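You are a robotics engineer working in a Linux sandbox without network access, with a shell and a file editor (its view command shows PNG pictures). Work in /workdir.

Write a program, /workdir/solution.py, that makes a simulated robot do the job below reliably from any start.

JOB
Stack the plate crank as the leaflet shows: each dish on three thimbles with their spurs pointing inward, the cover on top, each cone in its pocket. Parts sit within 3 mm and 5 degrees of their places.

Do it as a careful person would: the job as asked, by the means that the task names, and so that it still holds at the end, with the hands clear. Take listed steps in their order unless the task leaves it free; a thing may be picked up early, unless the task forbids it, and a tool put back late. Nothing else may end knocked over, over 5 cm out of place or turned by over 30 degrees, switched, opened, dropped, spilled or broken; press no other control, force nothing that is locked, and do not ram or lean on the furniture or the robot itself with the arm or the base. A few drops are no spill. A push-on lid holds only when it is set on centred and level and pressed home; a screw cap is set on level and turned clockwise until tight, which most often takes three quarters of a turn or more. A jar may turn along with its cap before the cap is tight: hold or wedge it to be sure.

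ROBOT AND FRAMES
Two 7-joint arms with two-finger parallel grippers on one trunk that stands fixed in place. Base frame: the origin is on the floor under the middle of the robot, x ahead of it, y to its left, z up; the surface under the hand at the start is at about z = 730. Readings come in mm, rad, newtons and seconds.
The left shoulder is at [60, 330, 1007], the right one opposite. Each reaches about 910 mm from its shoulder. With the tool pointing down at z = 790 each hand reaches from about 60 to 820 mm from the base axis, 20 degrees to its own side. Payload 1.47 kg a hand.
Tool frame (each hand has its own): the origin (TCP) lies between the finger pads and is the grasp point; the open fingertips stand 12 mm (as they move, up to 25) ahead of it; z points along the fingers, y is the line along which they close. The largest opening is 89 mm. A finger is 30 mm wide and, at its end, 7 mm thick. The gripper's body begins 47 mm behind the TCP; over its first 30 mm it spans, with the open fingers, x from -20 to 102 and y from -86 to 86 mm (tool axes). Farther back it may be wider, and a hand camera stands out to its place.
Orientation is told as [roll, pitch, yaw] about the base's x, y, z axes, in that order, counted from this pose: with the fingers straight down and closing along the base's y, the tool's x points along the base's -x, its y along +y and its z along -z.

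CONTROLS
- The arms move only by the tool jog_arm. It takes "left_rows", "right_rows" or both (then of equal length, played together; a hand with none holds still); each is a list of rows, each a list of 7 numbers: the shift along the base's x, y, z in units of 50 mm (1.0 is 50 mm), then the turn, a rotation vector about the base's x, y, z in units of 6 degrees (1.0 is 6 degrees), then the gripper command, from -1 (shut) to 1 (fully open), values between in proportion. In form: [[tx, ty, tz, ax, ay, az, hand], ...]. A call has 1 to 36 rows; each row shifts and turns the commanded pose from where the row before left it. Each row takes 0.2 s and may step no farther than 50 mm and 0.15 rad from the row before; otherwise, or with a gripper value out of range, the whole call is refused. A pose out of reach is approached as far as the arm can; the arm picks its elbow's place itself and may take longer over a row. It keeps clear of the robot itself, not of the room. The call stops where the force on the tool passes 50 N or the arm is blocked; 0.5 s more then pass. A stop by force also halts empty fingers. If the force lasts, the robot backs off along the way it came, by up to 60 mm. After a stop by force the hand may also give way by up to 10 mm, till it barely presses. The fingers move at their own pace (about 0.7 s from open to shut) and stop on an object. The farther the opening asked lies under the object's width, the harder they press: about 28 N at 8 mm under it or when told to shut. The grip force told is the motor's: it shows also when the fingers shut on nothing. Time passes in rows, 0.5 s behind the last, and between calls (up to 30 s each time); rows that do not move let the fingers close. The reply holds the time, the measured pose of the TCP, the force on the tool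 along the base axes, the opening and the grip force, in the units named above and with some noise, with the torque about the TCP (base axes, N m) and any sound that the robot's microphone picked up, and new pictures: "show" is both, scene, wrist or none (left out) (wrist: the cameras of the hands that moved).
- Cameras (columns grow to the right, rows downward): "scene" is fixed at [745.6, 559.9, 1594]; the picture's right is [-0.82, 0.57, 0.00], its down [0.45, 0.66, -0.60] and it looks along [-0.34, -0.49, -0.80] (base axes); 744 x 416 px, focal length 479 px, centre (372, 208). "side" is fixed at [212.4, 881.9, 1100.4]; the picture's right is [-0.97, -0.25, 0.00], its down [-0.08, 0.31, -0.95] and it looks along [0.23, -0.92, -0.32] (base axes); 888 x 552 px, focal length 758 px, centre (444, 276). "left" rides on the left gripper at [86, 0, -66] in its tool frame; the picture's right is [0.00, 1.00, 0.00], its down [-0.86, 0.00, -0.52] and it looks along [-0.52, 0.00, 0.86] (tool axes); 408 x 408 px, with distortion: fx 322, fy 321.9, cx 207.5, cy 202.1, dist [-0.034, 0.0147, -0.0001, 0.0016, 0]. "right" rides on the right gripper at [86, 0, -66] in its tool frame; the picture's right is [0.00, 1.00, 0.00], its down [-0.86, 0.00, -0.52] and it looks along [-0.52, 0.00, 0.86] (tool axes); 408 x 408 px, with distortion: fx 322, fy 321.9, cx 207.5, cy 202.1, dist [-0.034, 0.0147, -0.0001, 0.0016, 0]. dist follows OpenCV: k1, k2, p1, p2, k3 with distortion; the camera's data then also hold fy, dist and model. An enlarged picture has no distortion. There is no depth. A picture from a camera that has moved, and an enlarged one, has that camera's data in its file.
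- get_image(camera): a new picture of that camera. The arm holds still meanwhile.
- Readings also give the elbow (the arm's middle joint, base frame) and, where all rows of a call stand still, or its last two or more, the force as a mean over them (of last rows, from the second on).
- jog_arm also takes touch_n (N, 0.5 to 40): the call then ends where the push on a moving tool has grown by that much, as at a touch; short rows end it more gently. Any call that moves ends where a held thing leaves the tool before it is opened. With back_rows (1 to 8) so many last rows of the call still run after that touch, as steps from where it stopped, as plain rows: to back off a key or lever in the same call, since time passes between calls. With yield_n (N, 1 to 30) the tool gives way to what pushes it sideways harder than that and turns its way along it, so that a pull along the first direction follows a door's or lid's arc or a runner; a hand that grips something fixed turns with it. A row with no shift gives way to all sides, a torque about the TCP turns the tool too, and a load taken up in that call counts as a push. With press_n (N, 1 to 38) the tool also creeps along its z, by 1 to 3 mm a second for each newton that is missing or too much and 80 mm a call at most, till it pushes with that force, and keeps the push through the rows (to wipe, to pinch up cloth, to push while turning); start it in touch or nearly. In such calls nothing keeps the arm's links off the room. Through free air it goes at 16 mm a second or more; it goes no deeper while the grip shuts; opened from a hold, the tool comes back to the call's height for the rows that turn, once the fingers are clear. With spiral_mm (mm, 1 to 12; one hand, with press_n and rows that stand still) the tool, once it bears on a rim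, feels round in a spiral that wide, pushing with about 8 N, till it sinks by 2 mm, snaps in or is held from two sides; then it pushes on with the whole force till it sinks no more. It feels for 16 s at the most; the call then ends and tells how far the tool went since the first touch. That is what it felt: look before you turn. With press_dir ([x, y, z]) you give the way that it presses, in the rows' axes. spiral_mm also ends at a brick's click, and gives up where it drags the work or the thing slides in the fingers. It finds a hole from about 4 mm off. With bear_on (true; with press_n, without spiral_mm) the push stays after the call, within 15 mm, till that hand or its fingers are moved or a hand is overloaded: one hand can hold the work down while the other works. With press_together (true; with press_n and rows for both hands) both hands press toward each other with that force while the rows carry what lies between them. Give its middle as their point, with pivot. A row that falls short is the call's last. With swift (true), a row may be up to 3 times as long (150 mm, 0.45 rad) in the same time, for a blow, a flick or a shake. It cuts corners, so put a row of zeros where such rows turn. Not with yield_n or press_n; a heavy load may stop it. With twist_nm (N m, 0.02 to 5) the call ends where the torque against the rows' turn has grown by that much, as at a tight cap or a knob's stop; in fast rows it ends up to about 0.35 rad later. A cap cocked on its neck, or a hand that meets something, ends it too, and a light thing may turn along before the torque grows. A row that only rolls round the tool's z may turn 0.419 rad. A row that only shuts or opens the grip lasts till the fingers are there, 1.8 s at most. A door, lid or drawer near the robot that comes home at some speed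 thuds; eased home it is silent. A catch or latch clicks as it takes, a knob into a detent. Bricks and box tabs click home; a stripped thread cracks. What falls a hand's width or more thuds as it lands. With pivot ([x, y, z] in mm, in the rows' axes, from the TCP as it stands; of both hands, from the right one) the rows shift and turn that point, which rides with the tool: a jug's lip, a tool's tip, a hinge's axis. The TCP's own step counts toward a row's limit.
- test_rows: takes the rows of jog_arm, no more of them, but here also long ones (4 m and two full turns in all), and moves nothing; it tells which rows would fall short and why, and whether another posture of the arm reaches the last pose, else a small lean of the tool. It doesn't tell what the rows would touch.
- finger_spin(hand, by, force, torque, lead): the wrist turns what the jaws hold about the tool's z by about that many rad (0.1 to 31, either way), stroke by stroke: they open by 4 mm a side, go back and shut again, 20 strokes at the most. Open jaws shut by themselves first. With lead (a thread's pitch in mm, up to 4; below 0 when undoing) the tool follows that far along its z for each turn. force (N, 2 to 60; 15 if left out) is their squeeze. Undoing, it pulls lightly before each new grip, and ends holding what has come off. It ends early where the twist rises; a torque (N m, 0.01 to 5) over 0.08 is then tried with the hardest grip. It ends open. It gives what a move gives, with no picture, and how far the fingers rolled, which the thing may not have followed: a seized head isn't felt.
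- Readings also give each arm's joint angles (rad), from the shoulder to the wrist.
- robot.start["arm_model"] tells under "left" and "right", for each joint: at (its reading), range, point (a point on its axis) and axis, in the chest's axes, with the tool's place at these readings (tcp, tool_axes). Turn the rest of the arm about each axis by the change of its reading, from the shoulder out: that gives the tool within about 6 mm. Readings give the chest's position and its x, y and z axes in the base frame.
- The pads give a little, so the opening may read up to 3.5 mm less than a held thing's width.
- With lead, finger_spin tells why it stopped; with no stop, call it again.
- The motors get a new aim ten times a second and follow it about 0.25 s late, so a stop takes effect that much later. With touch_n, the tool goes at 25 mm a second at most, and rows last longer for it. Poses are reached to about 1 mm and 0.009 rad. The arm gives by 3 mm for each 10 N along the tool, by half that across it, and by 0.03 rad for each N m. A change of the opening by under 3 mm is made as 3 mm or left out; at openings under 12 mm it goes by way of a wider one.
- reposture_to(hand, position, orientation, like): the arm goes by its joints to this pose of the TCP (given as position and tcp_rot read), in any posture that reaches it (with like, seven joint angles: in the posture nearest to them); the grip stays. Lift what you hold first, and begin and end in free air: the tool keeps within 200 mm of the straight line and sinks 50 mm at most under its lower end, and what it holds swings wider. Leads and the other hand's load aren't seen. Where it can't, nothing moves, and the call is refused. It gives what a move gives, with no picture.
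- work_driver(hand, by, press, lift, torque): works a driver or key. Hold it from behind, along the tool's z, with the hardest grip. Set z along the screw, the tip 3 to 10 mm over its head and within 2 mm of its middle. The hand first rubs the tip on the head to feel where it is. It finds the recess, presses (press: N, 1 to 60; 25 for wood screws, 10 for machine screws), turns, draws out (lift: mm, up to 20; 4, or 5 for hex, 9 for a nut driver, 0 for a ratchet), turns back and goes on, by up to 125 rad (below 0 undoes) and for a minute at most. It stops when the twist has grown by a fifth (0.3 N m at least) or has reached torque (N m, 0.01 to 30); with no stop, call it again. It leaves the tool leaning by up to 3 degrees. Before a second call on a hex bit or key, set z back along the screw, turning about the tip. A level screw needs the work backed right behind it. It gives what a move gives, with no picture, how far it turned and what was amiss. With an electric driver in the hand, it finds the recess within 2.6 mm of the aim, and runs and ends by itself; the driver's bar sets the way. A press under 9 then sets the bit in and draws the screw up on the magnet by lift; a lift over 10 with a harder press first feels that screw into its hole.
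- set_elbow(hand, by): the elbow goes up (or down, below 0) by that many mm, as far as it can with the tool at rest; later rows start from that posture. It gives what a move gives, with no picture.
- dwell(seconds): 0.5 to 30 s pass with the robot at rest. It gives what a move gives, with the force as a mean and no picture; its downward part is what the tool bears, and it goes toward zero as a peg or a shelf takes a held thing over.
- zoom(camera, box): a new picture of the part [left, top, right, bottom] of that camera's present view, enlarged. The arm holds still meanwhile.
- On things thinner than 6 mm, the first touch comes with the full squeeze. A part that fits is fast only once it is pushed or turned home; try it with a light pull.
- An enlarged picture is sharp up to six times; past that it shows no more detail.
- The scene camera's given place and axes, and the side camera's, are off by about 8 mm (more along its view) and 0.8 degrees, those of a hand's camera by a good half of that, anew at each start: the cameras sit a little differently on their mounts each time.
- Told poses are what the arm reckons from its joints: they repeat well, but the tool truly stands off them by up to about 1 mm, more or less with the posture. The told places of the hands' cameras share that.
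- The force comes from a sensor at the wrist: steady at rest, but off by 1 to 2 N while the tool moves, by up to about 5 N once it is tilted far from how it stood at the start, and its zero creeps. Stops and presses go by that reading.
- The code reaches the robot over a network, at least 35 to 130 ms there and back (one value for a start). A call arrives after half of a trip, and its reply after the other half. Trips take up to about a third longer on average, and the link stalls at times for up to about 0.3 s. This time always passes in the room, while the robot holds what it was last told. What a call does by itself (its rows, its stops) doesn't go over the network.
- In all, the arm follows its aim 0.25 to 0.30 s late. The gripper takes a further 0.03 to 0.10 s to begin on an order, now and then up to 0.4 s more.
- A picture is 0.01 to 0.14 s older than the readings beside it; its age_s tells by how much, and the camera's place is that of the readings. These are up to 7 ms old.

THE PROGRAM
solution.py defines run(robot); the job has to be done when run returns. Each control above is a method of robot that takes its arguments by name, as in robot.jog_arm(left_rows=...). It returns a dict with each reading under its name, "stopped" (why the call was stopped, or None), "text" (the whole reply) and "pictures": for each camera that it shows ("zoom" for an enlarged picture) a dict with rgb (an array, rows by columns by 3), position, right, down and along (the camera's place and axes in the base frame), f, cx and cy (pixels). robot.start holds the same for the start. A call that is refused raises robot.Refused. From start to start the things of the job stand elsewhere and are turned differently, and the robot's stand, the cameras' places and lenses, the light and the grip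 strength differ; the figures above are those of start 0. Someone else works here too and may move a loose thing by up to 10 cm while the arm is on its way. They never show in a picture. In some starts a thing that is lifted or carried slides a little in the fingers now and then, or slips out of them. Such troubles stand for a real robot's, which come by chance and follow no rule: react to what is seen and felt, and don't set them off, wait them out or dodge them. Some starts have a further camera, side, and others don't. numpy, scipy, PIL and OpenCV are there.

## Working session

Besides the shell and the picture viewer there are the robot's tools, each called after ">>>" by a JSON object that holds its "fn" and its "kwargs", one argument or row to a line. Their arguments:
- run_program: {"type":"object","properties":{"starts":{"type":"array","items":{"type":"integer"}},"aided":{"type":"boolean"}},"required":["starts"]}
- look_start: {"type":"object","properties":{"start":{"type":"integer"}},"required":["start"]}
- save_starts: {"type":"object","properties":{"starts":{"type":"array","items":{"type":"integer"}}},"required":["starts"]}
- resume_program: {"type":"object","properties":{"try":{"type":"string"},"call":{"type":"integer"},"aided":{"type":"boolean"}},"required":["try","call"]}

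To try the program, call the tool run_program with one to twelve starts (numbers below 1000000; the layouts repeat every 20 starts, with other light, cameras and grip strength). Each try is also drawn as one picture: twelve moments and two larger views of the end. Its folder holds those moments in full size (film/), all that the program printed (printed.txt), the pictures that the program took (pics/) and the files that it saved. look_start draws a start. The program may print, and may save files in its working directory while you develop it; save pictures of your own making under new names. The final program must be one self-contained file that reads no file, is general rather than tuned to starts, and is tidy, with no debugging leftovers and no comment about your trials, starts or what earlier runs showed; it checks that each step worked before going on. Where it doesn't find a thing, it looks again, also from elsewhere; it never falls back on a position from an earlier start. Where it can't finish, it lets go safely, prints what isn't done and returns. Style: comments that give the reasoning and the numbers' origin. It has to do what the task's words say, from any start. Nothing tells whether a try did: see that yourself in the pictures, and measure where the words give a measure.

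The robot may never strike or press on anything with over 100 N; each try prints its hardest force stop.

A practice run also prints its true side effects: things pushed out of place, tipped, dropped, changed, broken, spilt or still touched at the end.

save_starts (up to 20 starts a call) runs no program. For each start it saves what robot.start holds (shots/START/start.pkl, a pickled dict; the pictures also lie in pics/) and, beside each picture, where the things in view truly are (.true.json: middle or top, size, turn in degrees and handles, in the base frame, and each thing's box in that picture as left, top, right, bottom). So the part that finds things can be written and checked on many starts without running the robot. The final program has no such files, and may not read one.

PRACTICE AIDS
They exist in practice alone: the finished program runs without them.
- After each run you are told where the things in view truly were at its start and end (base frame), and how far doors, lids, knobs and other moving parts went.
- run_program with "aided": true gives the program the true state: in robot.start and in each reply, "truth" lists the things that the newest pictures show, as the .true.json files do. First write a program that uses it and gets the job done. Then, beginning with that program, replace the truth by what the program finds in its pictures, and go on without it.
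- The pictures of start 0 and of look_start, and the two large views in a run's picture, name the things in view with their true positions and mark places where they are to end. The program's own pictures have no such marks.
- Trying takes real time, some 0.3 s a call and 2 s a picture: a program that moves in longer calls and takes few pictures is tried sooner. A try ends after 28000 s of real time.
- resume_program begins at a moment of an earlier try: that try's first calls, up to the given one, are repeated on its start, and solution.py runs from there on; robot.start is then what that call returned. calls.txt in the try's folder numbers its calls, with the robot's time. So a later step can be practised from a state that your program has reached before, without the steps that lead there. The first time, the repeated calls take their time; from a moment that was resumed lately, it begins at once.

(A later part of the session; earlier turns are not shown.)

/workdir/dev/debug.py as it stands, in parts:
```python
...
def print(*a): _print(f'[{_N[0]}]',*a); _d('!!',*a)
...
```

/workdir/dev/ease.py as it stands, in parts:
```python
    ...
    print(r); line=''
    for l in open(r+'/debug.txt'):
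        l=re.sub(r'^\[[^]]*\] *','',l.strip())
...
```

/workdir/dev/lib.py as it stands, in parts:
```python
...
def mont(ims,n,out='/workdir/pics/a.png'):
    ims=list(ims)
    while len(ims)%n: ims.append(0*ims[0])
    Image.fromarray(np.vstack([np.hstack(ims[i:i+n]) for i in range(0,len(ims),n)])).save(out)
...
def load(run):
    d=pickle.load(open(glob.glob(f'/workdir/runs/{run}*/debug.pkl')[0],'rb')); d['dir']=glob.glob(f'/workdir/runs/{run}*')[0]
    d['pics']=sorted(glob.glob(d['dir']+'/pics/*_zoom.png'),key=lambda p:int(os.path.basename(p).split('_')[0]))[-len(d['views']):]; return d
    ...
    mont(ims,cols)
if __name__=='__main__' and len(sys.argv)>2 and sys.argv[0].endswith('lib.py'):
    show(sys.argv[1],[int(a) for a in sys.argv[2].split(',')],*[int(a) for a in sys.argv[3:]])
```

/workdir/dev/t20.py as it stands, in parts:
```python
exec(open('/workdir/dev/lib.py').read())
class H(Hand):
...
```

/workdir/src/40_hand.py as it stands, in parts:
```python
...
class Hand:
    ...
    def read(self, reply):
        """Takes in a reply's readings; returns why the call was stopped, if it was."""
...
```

>>> {"fn": "run_program", "kwargs": {
  "starts": [107,101,102,103,104,105],
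  "aided": true
}}

```text
start 107: the program ran to its end; ended at 547 s after 339 calls; force stops 0; side effects: none; picture: runs/036_start107/film.png
truly, at the start (base frame, mm): crank base middle [542.0, -58.0, 754.0], turned -176.0 degrees; kiln thimble middle [403.0, -33.0, 761.0], turned 156.0 degrees; kiln thimble middle [359.0, -205.0, 761.0], turned 56.0 degrees; kiln thimble middle [426.0, -235.0, 761.0], turned 15.0 degrees; glazed dish middle [390.0, 235.0, 750.0], turned -90.0 degrees; kiln thimble middle [354.0, -97.0, 761.0], turned 4.0 degrees; kiln thimble middle [515.0, -243.0, 761.0], turned 91.0 degrees; kiln thimble middle [401.0, -143.0, 761.0], turned 173.0 degrees; glazed dish middle [515.0, 105.0, 750.0], turned -90.0 degrees; kiln thimble middle [381.0, -378.0, 761.0], turned 162.0 degrees; kiln thimble middle [491.0, -493.0, 761.0], turned 162.0 degrees; kiln thimble middle [654.0, -388.0, 761.0], turned 95.0 degrees; glazed dish middle [390.0, 105.0, 750.0], turned -90.0 degrees; kiln thimble middle [404.0, -481.0, 761.0], turned 178.0 degrees; kiln thimble middle [514.0, -346.0, 761.0], turned 18.0 degrees; kiln thimble middle [559.0, -433.0, 761.0], turned -160.0 degrees
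truly, at the end (base frame, mm): crank base middle [542.0, -59.0, 754.0], turned -176.0 degrees; kiln thimble middle [500.0, -51.0, 778.0], turned -108.0 degrees; kiln thimble middle [359.0, -205.0, 761.0], turned 56.0 degrees; kiln thimble middle [426.0, -235.0, 761.0], turned 15.0 degrees; glazed dish middle [543.0, -73.0, 772.0], turned -68.0 degrees; kiln thimble middle [354.0, -97.0, 761.0], turned 4.0 degrees; kiln thimble middle [581.0, -44.0, 778.0], turned 110.0 degrees; kiln thimble middle [555.0, -92.0, 774.0], turned -82.0 degrees; glazed dish middle [515.0, 105.0, 750.0], turned -90.0 degrees; kiln thimble middle [381.0, -378.0, 761.0], turned 162.0 degrees; kiln thimble middle [491.0, -493.0, 761.0], turned 162.0 degrees; kiln thimble middle [654.0, -388.0, 761.0], turned 95.0 degrees; glazed dish middle [387.0, 106.0, 750.0], turned -90.0 degrees; kiln thimble middle [404.0, -481.0, 761.0], turned 178.0 degrees; kiln thimble middle [514.0, -346.0, 761.0], turned 18.0 degrees; kiln thimble middle [559.0, -433.0, 761.0], turned -160.0 degrees
[144] Trying again: blue dish dropped on purpose 164.
[164] Trying again: blue dish dropped on purpose 14.
[187] Trying again: the blue dish sits 2.8 mm and 6.0 degrees off its place.
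[203] Trying again: the blue dish sits 2.2 mm and 4.9 degrees off its place.
[218] Trying again: the blue dish sits 3.1 mm and 6.8 degrees off its place.
[237] Trying again: the blue dish sits 1.4 mm and 5.0 degrees off its place.
[253] Trying again: the blue dish sits 0.9 mm and 3.7 degrees off its place.
[275] Trying again: the base doesn't show.
[292] Trying again: the blue dish isn't where it was seen.
[313] Trying again: the blue dish sits 3.1 mm and 7.4 degrees off its place.
[328] Trying again: the blue dish sits 1.7 mm and 4.1 degrees off its place.
[337] Trying again: the fingers met something 19 mm above the blue dish.
[337] Stopping: the blue dish didn't get into its place. Not done: blue dish, thimble, thimble, thimble, green dish, thimble, thimble, thimble, pink dish, thimble, thimble, thimble, white dish, cover, orange cone, yellow cone, purple cone

start 101: the program ran to its end; ended at 803 s after 512 calls; force stops 0; side effects: none; picture: runs/036_start101/film.png
truly, at the start (base frame, mm): crank base middle [376.0, 40.0, 754.0], turned 93.0 degrees; kiln thimble middle [245.0, -158.0, 761.0], turned 15.0 degrees; kiln thimble middle [383.0, -91.0, 761.0], turned -19.0 degrees; kiln thimble middle [266.0, -88.0, 761.0], turned 95.0 degrees; glazed dish middle [267.0, 408.0, 750.0], turned 108.0 degrees; kiln thimble middle [297.0, -219.0, 761.0], turned 39.0 degrees; kiln thimble middle [355.0, -224.0, 761.0], turned 143.0 degrees; kiln thimble middle [458.0, -222.0, 761.0], turned 43.0 degrees; glazed dish middle [415.0, 205.0, 750.0], turned -90.0 degrees; kiln thimble middle [277.0, -293.0, 761.0], turned 117.0 degrees; kiln thimble middle [366.0, -317.0, 761.0], turned 118.0 degrees; kiln thimble middle [475.0, -372.0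, 761.0], turned 77.0 degrees; glazed dish middle [290.0, 205.0, 750.0], turned -90.0 degrees; kiln thimble middle [567.0, -304.0, 761.0], turned 158.0 degrees; kiln thimble middle [280.0, -383.0, 761.0], turned 134.0 degrees; kiln thimble middle [557.0, -389.0, 761.0], turned 78.0 degrees
truly, at the end (base frame, mm): crank base middle [376.0, 40.0, 754.0], turned 93.0 degrees; kiln thimble middle [387.0, -1.0, 778.0], turned 32.0 degrees; kiln thimble middle [383.0, 82.0, 778.0], turned 152.0 degrees; kiln thimble middle [250.0, 59.0, 751.0], turned 134.0 degrees; glazed dish middle [359.0, 39.0, 772.0], turned -18.0 degrees; kiln thimble middle [260.0, 2.0, 751.0], turned 34.0 degrees; kiln thimble middle [382.0, 80.0, 807.0], turned 153.0 degrees; kiln thimble middle [458.0, -222.0, 761.0], turned 43.0 degrees; glazed dish middle [415.0, 205.0, 750.0], turned -90.0 degrees; kiln thimble middle [277.0, -293.0, 761.0], turned 117.0 degrees; kiln thimble middle [366.0, -317.0, 761.0], turned 118.0 degrees; kiln thimble middle [475.0, -372.0, 761.0], turned 77.0 degrees; glazed dish middle [290.0, 205.0, 750.0], turned -90.0 degrees; kiln thimble middle [567.0, -304.0, 761.0], turned 158.0 degrees; kiln thimble middle [280.0, -383.0, 761.0], turned 134.0 degrees; kiln thimble middle [557.0, -389.0, 761.0], turned 78.0 degrees
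[135] Trying again: blue dish dropped on purpose 155.
[158] Trying again: blue dish dropped on purpose 75.
[184] Trying again: the blue dish isn't where it was seen.
[202] Trying again: the blue dish sits 3.0 mm and 4.3 degrees off its place.
[220] Trying again: the blue dish sits 2.2 mm and 0.9 degrees off its place.
[243] Trying again: the blue dish sits 0.6 mm and 4.8 degrees off its place.
[294] Trying again: the thimble doesn't show in its place.
[307] Trying again: the thimble isn't where it was seen.
[350] Trying again: the thimble doesn't show in its place.
[363] Trying again: the thimble isn't where it was seen.
[412] Trying again: the stack isn't where it was seen.
[434] Trying again: the thimble doesn't show in its place.
[446] Trying again: the thimble isn't where it was seen.
[510] Trying again: the thimble doesn't show in its place.
[510] Stopping: the thimble didn't get into its place. Not done: thimble, thimble, green dish, thimble, thimble, thimble, pink dish, thimble, thimble, thimble, white dish, cover, orange cone, yellow cone, purple cone

start 102: the program ran to its end; ended at 441 s after 244 calls; force stops 0; side effects: none; picture: runs/036_start102/film.png
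truly, at the start (base frame, mm): crank base middle [417.0, -185.0, 754.0], turned -90.0 degrees; kiln thimble middle [319.0, -329.0, 761.0], turned 140.0 degrees; kiln thimble middle [430.0, -365.0, 761.0], turned 27.0 degrees; kiln thimble middle [498.0, -370.0, 761.0], turned 96.0 degrees; glazed dish middle [285.0, 110.0, 750.0], turned 180.0 degrees; kiln thimble middle [327.0, -419.0, 761.0], turned 106.0 degrees; kiln thimble middle [405.0, -424.0, 761.0], turned 143.0 degrees; kiln thimble middle [478.0, -423.0, 761.0], turned 130.0 degrees; glazed dish middle [465.0, 5.0, 750.0], turned -90.0 degrees; kiln thimble middle [625.0, -480.0, 761.0], turned -79.0 degrees; kiln thimble middle [323.0, -556.0, 761.0], turned 140.0 degrees; kiln thimble middle [463.0, -492.0, 761.0], turned -158.0 degrees; glazed dish middle [340.0, 5.0, 750.0], turned -90.0 degrees; kiln thimble middle [588.0, -575.0, 761.0], turned -109.0 degrees; kiln thimble middle [330.0, -471.0, 761.0], turned 49.0 degrees; kiln thimble middle [452.0, -576.0, 761.0], turned 177.0 degrees
truly, at the end (base frame, mm): crank base middle [417.0, -185.0, 754.0], turned -90.0 degrees; kiln thimble middle [406.0, -227.0, 777.0], turned -30.0 degrees; kiln thimble middle [480.0, -185.0, 777.0], turned 89.0 degrees; kiln thimble middle [407.0, -143.0, 777.0], turned -151.0 degrees; glazed dish middle [398.0, -52.0, 765.0], turned -77.0 degrees; kiln thimble middle [327.0, -419.0, 761.0], turned 106.0 degrees; kiln thimble middle [405.0, -424.0, 761.0], turned 143.0 degrees; kiln thimble middle [478.0, -423.0, 761.0], turned 130.0 degrees; glazed dish middle [466.0, 6.0, 750.0], turned -90.0 degrees; kiln thimble middle [625.0, -480.0, 761.0], turned -79.0 degrees; kiln thimble middle [323.0, -556.0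, 761.0], turned 140.0 degrees; kiln thimble middle [463.0, -492.0, 761.0], turned -158.0 degrees; glazed dish middle [340.0, 5.0, 750.0], turned -90.0 degrees; kiln thimble middle [588.0, -575.0, 761.0], turned -109.0 degrees; kiln thimble middle [330.0, -471.0, 761.0], turned 49.0 degrees; kiln thimble middle [452.0, -576.0, 761.0], turned 177.0 degrees
[139] Trying again: blue dish dropped on purpose 88.
[241] Stopping: no blue dish can be found. Not done: blue dish, thimble, thimble, thimble, green dish, thimble, thimble, thimble, pink dish, thimble, thimble, thimble, white dish, cover, orange cone, yellow cone, purple cone

start 103: the program ran to its end; ended at 534 s after 334 calls; force stops 0; side effects: none; picture: runs/036_start103/film.png
truly, at the start (base frame, mm): crank base middle [454.0, -105.0, 754.0], turned -7.0 degrees; kiln thimble middle [355.0, -343.0, 761.0], turned 145.0 degrees; kiln thimble middle [373.0, -284.0, 761.0], turned 82.0 degrees; kiln thimble middle [597.0, -172.0, 761.0], turned -118.0 degrees; glazed dish middle [382.0, 233.0, 750.0], turned 90.0 degrees; kiln thimble middle [405.0, -359.0, 761.0], turned -7.0 degrees; kiln thimble middle [475.0, -363.0, 761.0], turned 12.0 degrees; kiln thimble middle [535.0, -302.0, 761.0], turned 143.0 degrees; glazed dish middle [524.0, 58.0, 750.0], turned -91.0 degrees; kiln thimble middle [374.0, -436.0, 761.0], turned 116.0 degrees; kiln thimble middle [506.0, -439.0, 761.0], turned 172.0 degrees; kiln thimble middle [627.0, -540.0, 761.0], turned 152.0 degrees; glazed dish middle [399.0, 61.0, 750.0], turned -91.0 degrees; kiln thimble middle [556.0, -435.0, 761.0], turned 160.0 degrees; kiln thimble middle [662.0, -460.0, 761.0], turned -104.0 degrees; kiln thimble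 middle [339.0, -515.0, 761.0], turned 163.0 degrees
truly, at the end (base frame, mm): crank base middle [454.0, -105.0, 754.0], turned -7.0 degrees; kiln thimble middle [355.0, -343.0, 761.0], turned 145.0 degrees; kiln thimble middle [478.0, -4.0, 758.0], turned 92.0 degrees; kiln thimble middle [492.0, -119.0, 777.0], turned 59.0 degrees; glazed dish middle [455.0, -90.0, 770.0], turned 150.0 degrees; kiln thimble middle [405.0, -359.0, 761.0], turned -7.0 degrees; kiln thimble middle [475.0, -363.0, 761.0], turned 12.0 degrees; kiln thimble middle [409.0, -118.0, 777.0], turned -126.0 degrees; glazed dish middle [524.0, 58.0, 750.0], turned -91.0 degrees; kiln thimble middle [374.0, -436.0, 761.0], turned 116.0 degrees; kiln thimble middle [506.0, -439.0, 761.0], turned 172.0 degrees; kiln thimble middle [627.0, -540.0, 761.0], turned 152.0 degrees; glazed dish middle [399.0, 61.0, 750.0], turned -91.0 degrees; kiln thimble middle [556.0, -435.0, 761.0], turned 160.0 degrees; kiln thimble middle [662.0, -460.0, 761.0], turned -104.0 degrees; kiln thimble middle [339.0, -515.0, 761.0], turned 163.0 degrees
[146] Trying again: blue dish dropped on purpose 68.
[163] Trying again: blue dish dropped on purpose 157.
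[188] Trying again: the blue dish sits 2.5 mm and 3.6 degrees off its place.
[203] Trying again: the blue dish sits 2.9 mm and 3.3 degrees off its place.
[218] Trying again: the blue dish sits 3.8 mm and 2.1 degrees off its place.
[237] Trying again: the blue dish sits 3.4 mm and 4.1 degrees off its place.
[252] Trying again: the blue dish sits 3.0 mm and 0.7 degrees off its place.
[269] Trying again: the blue dish sits 3.7 mm and 3.4 degrees off its place.
[285] Trying again: the blue dish sits 2.2 mm and 2.6 degrees off its place.
[300] Trying again: the blue dish sits 1.8 mm and 3.4 degrees off its place.
[315] Trying again: the blue dish sits 3.2 mm and 2.7 degrees off its place.
[332] Trying again: the blue dish sits 3.8 mm and 2.0 degrees off its place.
[332] Stopping: the blue dish didn't get into its place. Not done: blue dish, thimble, thimble, thimble, green dish, thimble, thimble, thimble, pink dish, thimble, thimble, thimble, white dish, cover, orange cone, yellow cone, purple cone

start 104: the program ran to its end; ended at 560 s after 306 calls; force stops 0; side effects: none; picture: runs/036_start104/film.png
truly, at the start (base frame, mm): crank base middle [495.0, -95.0, 754.0], turned 21.0 degrees; kiln thimble middle [426.0, -246.0, 761.0], turned 95.0 degrees; kiln thimble middle [637.0, -69.0, 761.0], turned -178.0 degrees; kiln thimble middle [585.0, -320.0, 761.0], turned -168.0 degrees; glazed dish middle [431.0, 301.0, 750.0], turned 8.0 degrees; kiln thimble middle [647.0, -296.0, 761.0], turned -119.0 degrees; kiln thimble middle [501.0, -282.0, 761.0], turned 173.0 degrees; kiln thimble middle [483.0, -339.0, 761.0], turned 157.0 degrees; glazed dish middle [565.0, 105.0, 750.0], turned -90.0 degrees; kiln thimble middle [411.0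, -376.0, 761.0], turned 151.0 degrees; kiln thimble middle [507.0, -405.0, 761.0], turned 103.0 degrees; kiln thimble middle [558.0, -412.0, 761.0], turned -169.0 degrees; glazed dish middle [440.0, 105.0, 750.0], turned -90.0 degrees; kiln thimble middle [411.0, -472.0, 761.0], turned -132.0 degrees; kiln thimble middle [652.0, -350.0, 761.0], turned -140.0 degrees; kiln thimble middle [602.0, -437.0, 761.0], turned -168.0 degrees
truly, at the end (base frame, mm): crank base middle [495.0, -95.0, 754.0], turned 21.0 degrees; kiln thimble middle [456.0, -61.0, 766.0], turned 143.0 degrees; kiln thimble middle [538.0, -90.0, 777.0], turned 81.0 degrees; kiln thimble middle [585.0, -320.0, 761.0], turned -168.0 degrees; glazed dish middle [512.0, -4.0, 763.0], turned -12.0 degrees; kiln thimble middle [647.0, -296.0, 761.0], turned -119.0 degrees; kiln thimble middle [460.0, -120.0, 777.0], turned -38.0 degrees; kiln thimble middle [483.0, -339.0, 761.0], turned 157.0 degrees; glazed dish middle [565.0, 105.0, 750.0], turned -90.0 degrees; kiln thimble middle [411.0, -376.0, 761.0], turned 151.0 degrees; kiln thimble middle [507.0, -405.0, 761.0], turned 103.0 degrees; kiln thimble middle [558.0, -412.0, 761.0], turned -169.0 degrees; glazed dish middle [439.0, 108.0, 750.0], turned -90.0 degrees; kiln thimble middle [411.0, -472.0, 761.0], turned -132.0 degrees; kiln thimble middle [652.0, -350.0, 761.0], turned -140.0 degrees; kiln thimble middle [602.0, -437.0, 761.0], turned -168.0 degrees
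[140] Trying again: blue dish dropped on purpose 109.
[193] Trying again: blue dish dropped on purpose 95.
[303] Stopping: no blue dish can be found. Not done: blue dish, thimble, thimble, thimble, green dish, thimble, thimble, thimble, pink dish, thimble, thimble, thimble, white dish, cover, orange cone, yellow cone, purple cone

start 105: the program ran to its end; ended at 872 s after 510 calls; force stops 0; side effects: none; picture: runs/036_start105/film.png
truly, at the start (base frame, mm): crank base middle [366.0, -85.0, 754.0], turned -90.0 degrees; kiln thimble middle [415.0, -220.0, 761.0], turned 8.0 degrees; kiln thimble middle [353.0, -251.0, 761.0], turned 132.0 degrees; kiln thimble middle [486.0, -217.0, 761.0], turned -135.0 degrees; glazed dish middle [257.0, 261.0, 750.0], turned -89.0 degrees; kiln thimble middle [292.0, -297.0, 761.0], turned 115.0 degrees; kiln thimble middle [375.0, -316.0, 761.0], turned 90.0 degrees; kiln thimble middle [438.0, -308.0, 761.0], turned 63.0 degrees; glazed dish middle [415.0, 105.0, 750.0], turned -90.0 degrees; kiln thimble middle [277.0, -393.0, 761.0], turned 117.0 degrees; kiln thimble middle [463.0, -443.0, 761.0], turned 130.0 degrees; kiln thimble middle [549.0, -381.0, 761.0], turned -22.0 degrees; glazed dish middle [301.0, 98.0, 750.0], turned -173.0 degrees; kiln thimble middle [239.0, -479.0, 761.0], turned -122.0 degrees; kiln thimble middle [353.0, -440.0, 761.0], turned -52.0 degrees; kiln thimble middle [439.0, -376.0, 761.0], turned 165.0 degrees
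truly, at the end (base frame, mm): crank base middle [367.0, -85.0, 754.0], turned -90.0 degrees; kiln thimble middle [356.0, -128.0, 777.0], turned -30.0 degrees; kiln thimble middle [356.0, -43.0, 777.0], turned -153.0 degrees; kiln thimble middle [430.0, -85.0, 777.0], turned 91.0 degrees; glazed dish middle [380.0, -86.0, 775.0], turned -81.0 degrees; kiln thimble middle [356.0, -128.0, 807.0], turned -30.0 degrees; kiln thimble middle [431.0, -86.0, 807.0], turned 91.0 degrees; kiln thimble middle [358.0, -47.0, 807.0], turned -155.0 degrees; glazed dish middle [383.0, -89.0, 805.0], turned 107.0 degrees; kiln thimble middle [430.0, -85.0, 837.0], turned 90.0 degrees; kiln thimble middle [463.0, -443.0, 761.0], turned 130.0 degrees; kiln thimble middle [364.0, -57.0, 835.0], turned -155.0 degrees; glazed dish middle [382.0, 92.0, 750.0], turned 143.0 degrees; kiln thimble middle [239.0, -479.0, 761.0], turned -122.0 degrees; kiln thimble middle [353.0, -440.0, 761.0], turned -52.0 degrees; kiln thimble middle [357.0, -127.0, 837.0], turned -30.0 degrees
[141] Trying again: blue dish dropped on purpose 109.
[166] Trying again: blue dish dropped on purpose 110.
[214] The thimble stopped 4.1 mm above its seat; aiming again.
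[272] Trying again: green dish dropped on purpose 136.
[298] Trying again: green dish dropped on purpose 95.
[399] Trying again: pink dish dropped on purpose 131.
[507] Stopping: no pink dish can be found. Not done: pink dish, thimble, thimble, thimble, white dish, cover, orange cone, yellow cone, purple cone
```

```bash
cd /workdir; cat > dev/dropm.py <<'E'
"""montage of the look_round views after each drop: python3 dev/dropm.py run..."""
import sys,re; exec(open('/workdir/dev/lib.py').read().split("if __name__")[0])
ims=[]
for run in sys.argv[1:]:
    d=load(run); txt=open(d['dir']+'/debug.txt').read().split('\n')
    for i,l in enumerate(txt):
        if 'on purpose' in l:
            n=int(l[1:].split()[0]); vs=[k for k,v in enumerate(d['views']) if v['call']>n]
            whole=[k for k in vs if d['views'][k]['f']<700]
            k=whole[1] if len(whole)>1 and d['views'][whole[1]]['call']<n+16 else vs[0]
            im=np.array(Image.open(d['pics'][k]).convert('RGB')); h=im.shape[0]
            if k in whole: im=im[h//10:h*8//10,h*15//100:h*85//100]
            im=cv2.resize(im,(400,400),interpolation=cv2.INTER_AREA); cv2.putText(im,f'{run[-3:]} {n} v{k} '+l.split('again: ')[1].replace('dropped on purpose',''),(4,14),0,.5,(255,255,0),1); ims.append(im)
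            tr=[m for m in txt[i:i+12] if 'TRUTH' in m]; print(run,l[:70],'\n   ',tr[0].split('TRUTH')[1] if tr else '')
mont(ims,5)
E
python3 dev/dropm.py 036_start107 036_start101 036_start102 036_start103 036_start104 036_start105
```

```text
036_start107 [144 240s] !! Trying again: blue dish dropped on purpose 164. 
     mble(24,43,35)y-1 dish(152,60,23)t20 mble(24,-43,35)y-2 mble(-50,1,35)y0 dish(179,13,8) dish(191,141,8)
036_start107 [164 269s] !! Trying again: blue dish dropped on purpose 14. 
    
036_start101 [135 222s] !! Trying again: blue dish dropped on purpose 155. 
     mble(25,-42,35)y1 mble(24,43,35)y-0 mble(-49,-0,35)y1 dish(-39,167,25) dish(60,164,8) dish(-65,168,8)
036_start101 [158 252s] !! Trying again: blue dish dropped on purpose 75. 
     mble(25,-42,35)y1 mble(24,43,35)y-0 mble(-77,92,9)t90y5 dish(-56,-58,20)t16 dish(60,164,8) dish(-65,168,8)
036_start102 [139 231s] !! Trying again: blue dish dropped on purpose 88. 
     mble(25,42,35)y-0 mble(-49,-0,35)y-1 mble(24,-42,35)y-1 dish(33,-133,23)t160 dish(-35,-191,8) dish(91,-190,8)
036_start103 [146 240s] !! Trying again: blue dish dropped on purpose 68. 
    
036_start103 [163 268s] !! Trying again: blue dish dropped on purpose 157. 
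    
036_start104 [140 232s] !! Trying again: blue dish dropped on purpose 109. 
     mble(-32,-25,25)t90y-58 mble(25,41,35)y0 dish(-104,25,18)t13 mble(25,-42,35)y1 dish(-148,136,8) dish(-195,19,8)
036_start104 [193 327s] !! Trying again: blue dish dropped on purpose 95. 
     mble(-32,-25,24)t90y-58 mble(25,41,35)y0 dish(-65,48,21)t18 mble(25,-42,35)y1 dish(-148,136,8) dish(-195,19,8)
036_start105 [141 237s] !! Trying again: blue dish dropped on purpose 109. 
     mble(24,43,35)y0 mble(25,-42,35)y-5 mble(-49,0,35)y0 dish(-27,-80,19)t15 dish(-34,-190,8) dish(80,-182,8)
036_start105 [166 278s] !! Trying again: blue dish dropped on purpose 110. 
     mble(24,43,35)y0 mble(25,-42,35)y-3 mble(-49,0,35)y0 dish(-8,-97,18)t14 dish(-34,-190,8) dish(80,-182,8)
036_start105 [272 434s] !! Trying again: green dish dropped on purpose 136. 
     mble(25,43,35)y0 mble(25,-42,35)y-3 mble(-49,0,35)y0 dish(-0,0,33) mble(24,43,65)y0 mble(-50,0,65)y0 mble(24,-42,65)y0 dish(-82,-89,8) dish(80,-182,8)
036_start105 [298 478s] !! Trying again: green dish dropped on purpose 95. 
     mble(25,43,35)y0 mble(25,-42,35)y-3 mble(-49,0,35)y0 dish(1,1,33) mble(25,44,65)y0 mble(-50,1,65)y1 mble(25,-43,65)y0 dish(-67,-61,19)t14 dish(80,-182,8)
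036_start105 [399 636s] !! Trying again: pink dish dropped on purpose 131. 
     mble(25,43,35)y0 mble(25,-42,35)y-3 mble(-49,0,35)y1 dish(1,1,33) mble(25,43,65)y0 mble(-50,1,65)y1 mble(23,-38,65)t15y-5 dish(-2,4,63) mble(-49,0,95)y0 mble(17,-28,93)t26y-5 dish(-1,-177,8)t180 mble(24,42,95)y0
```

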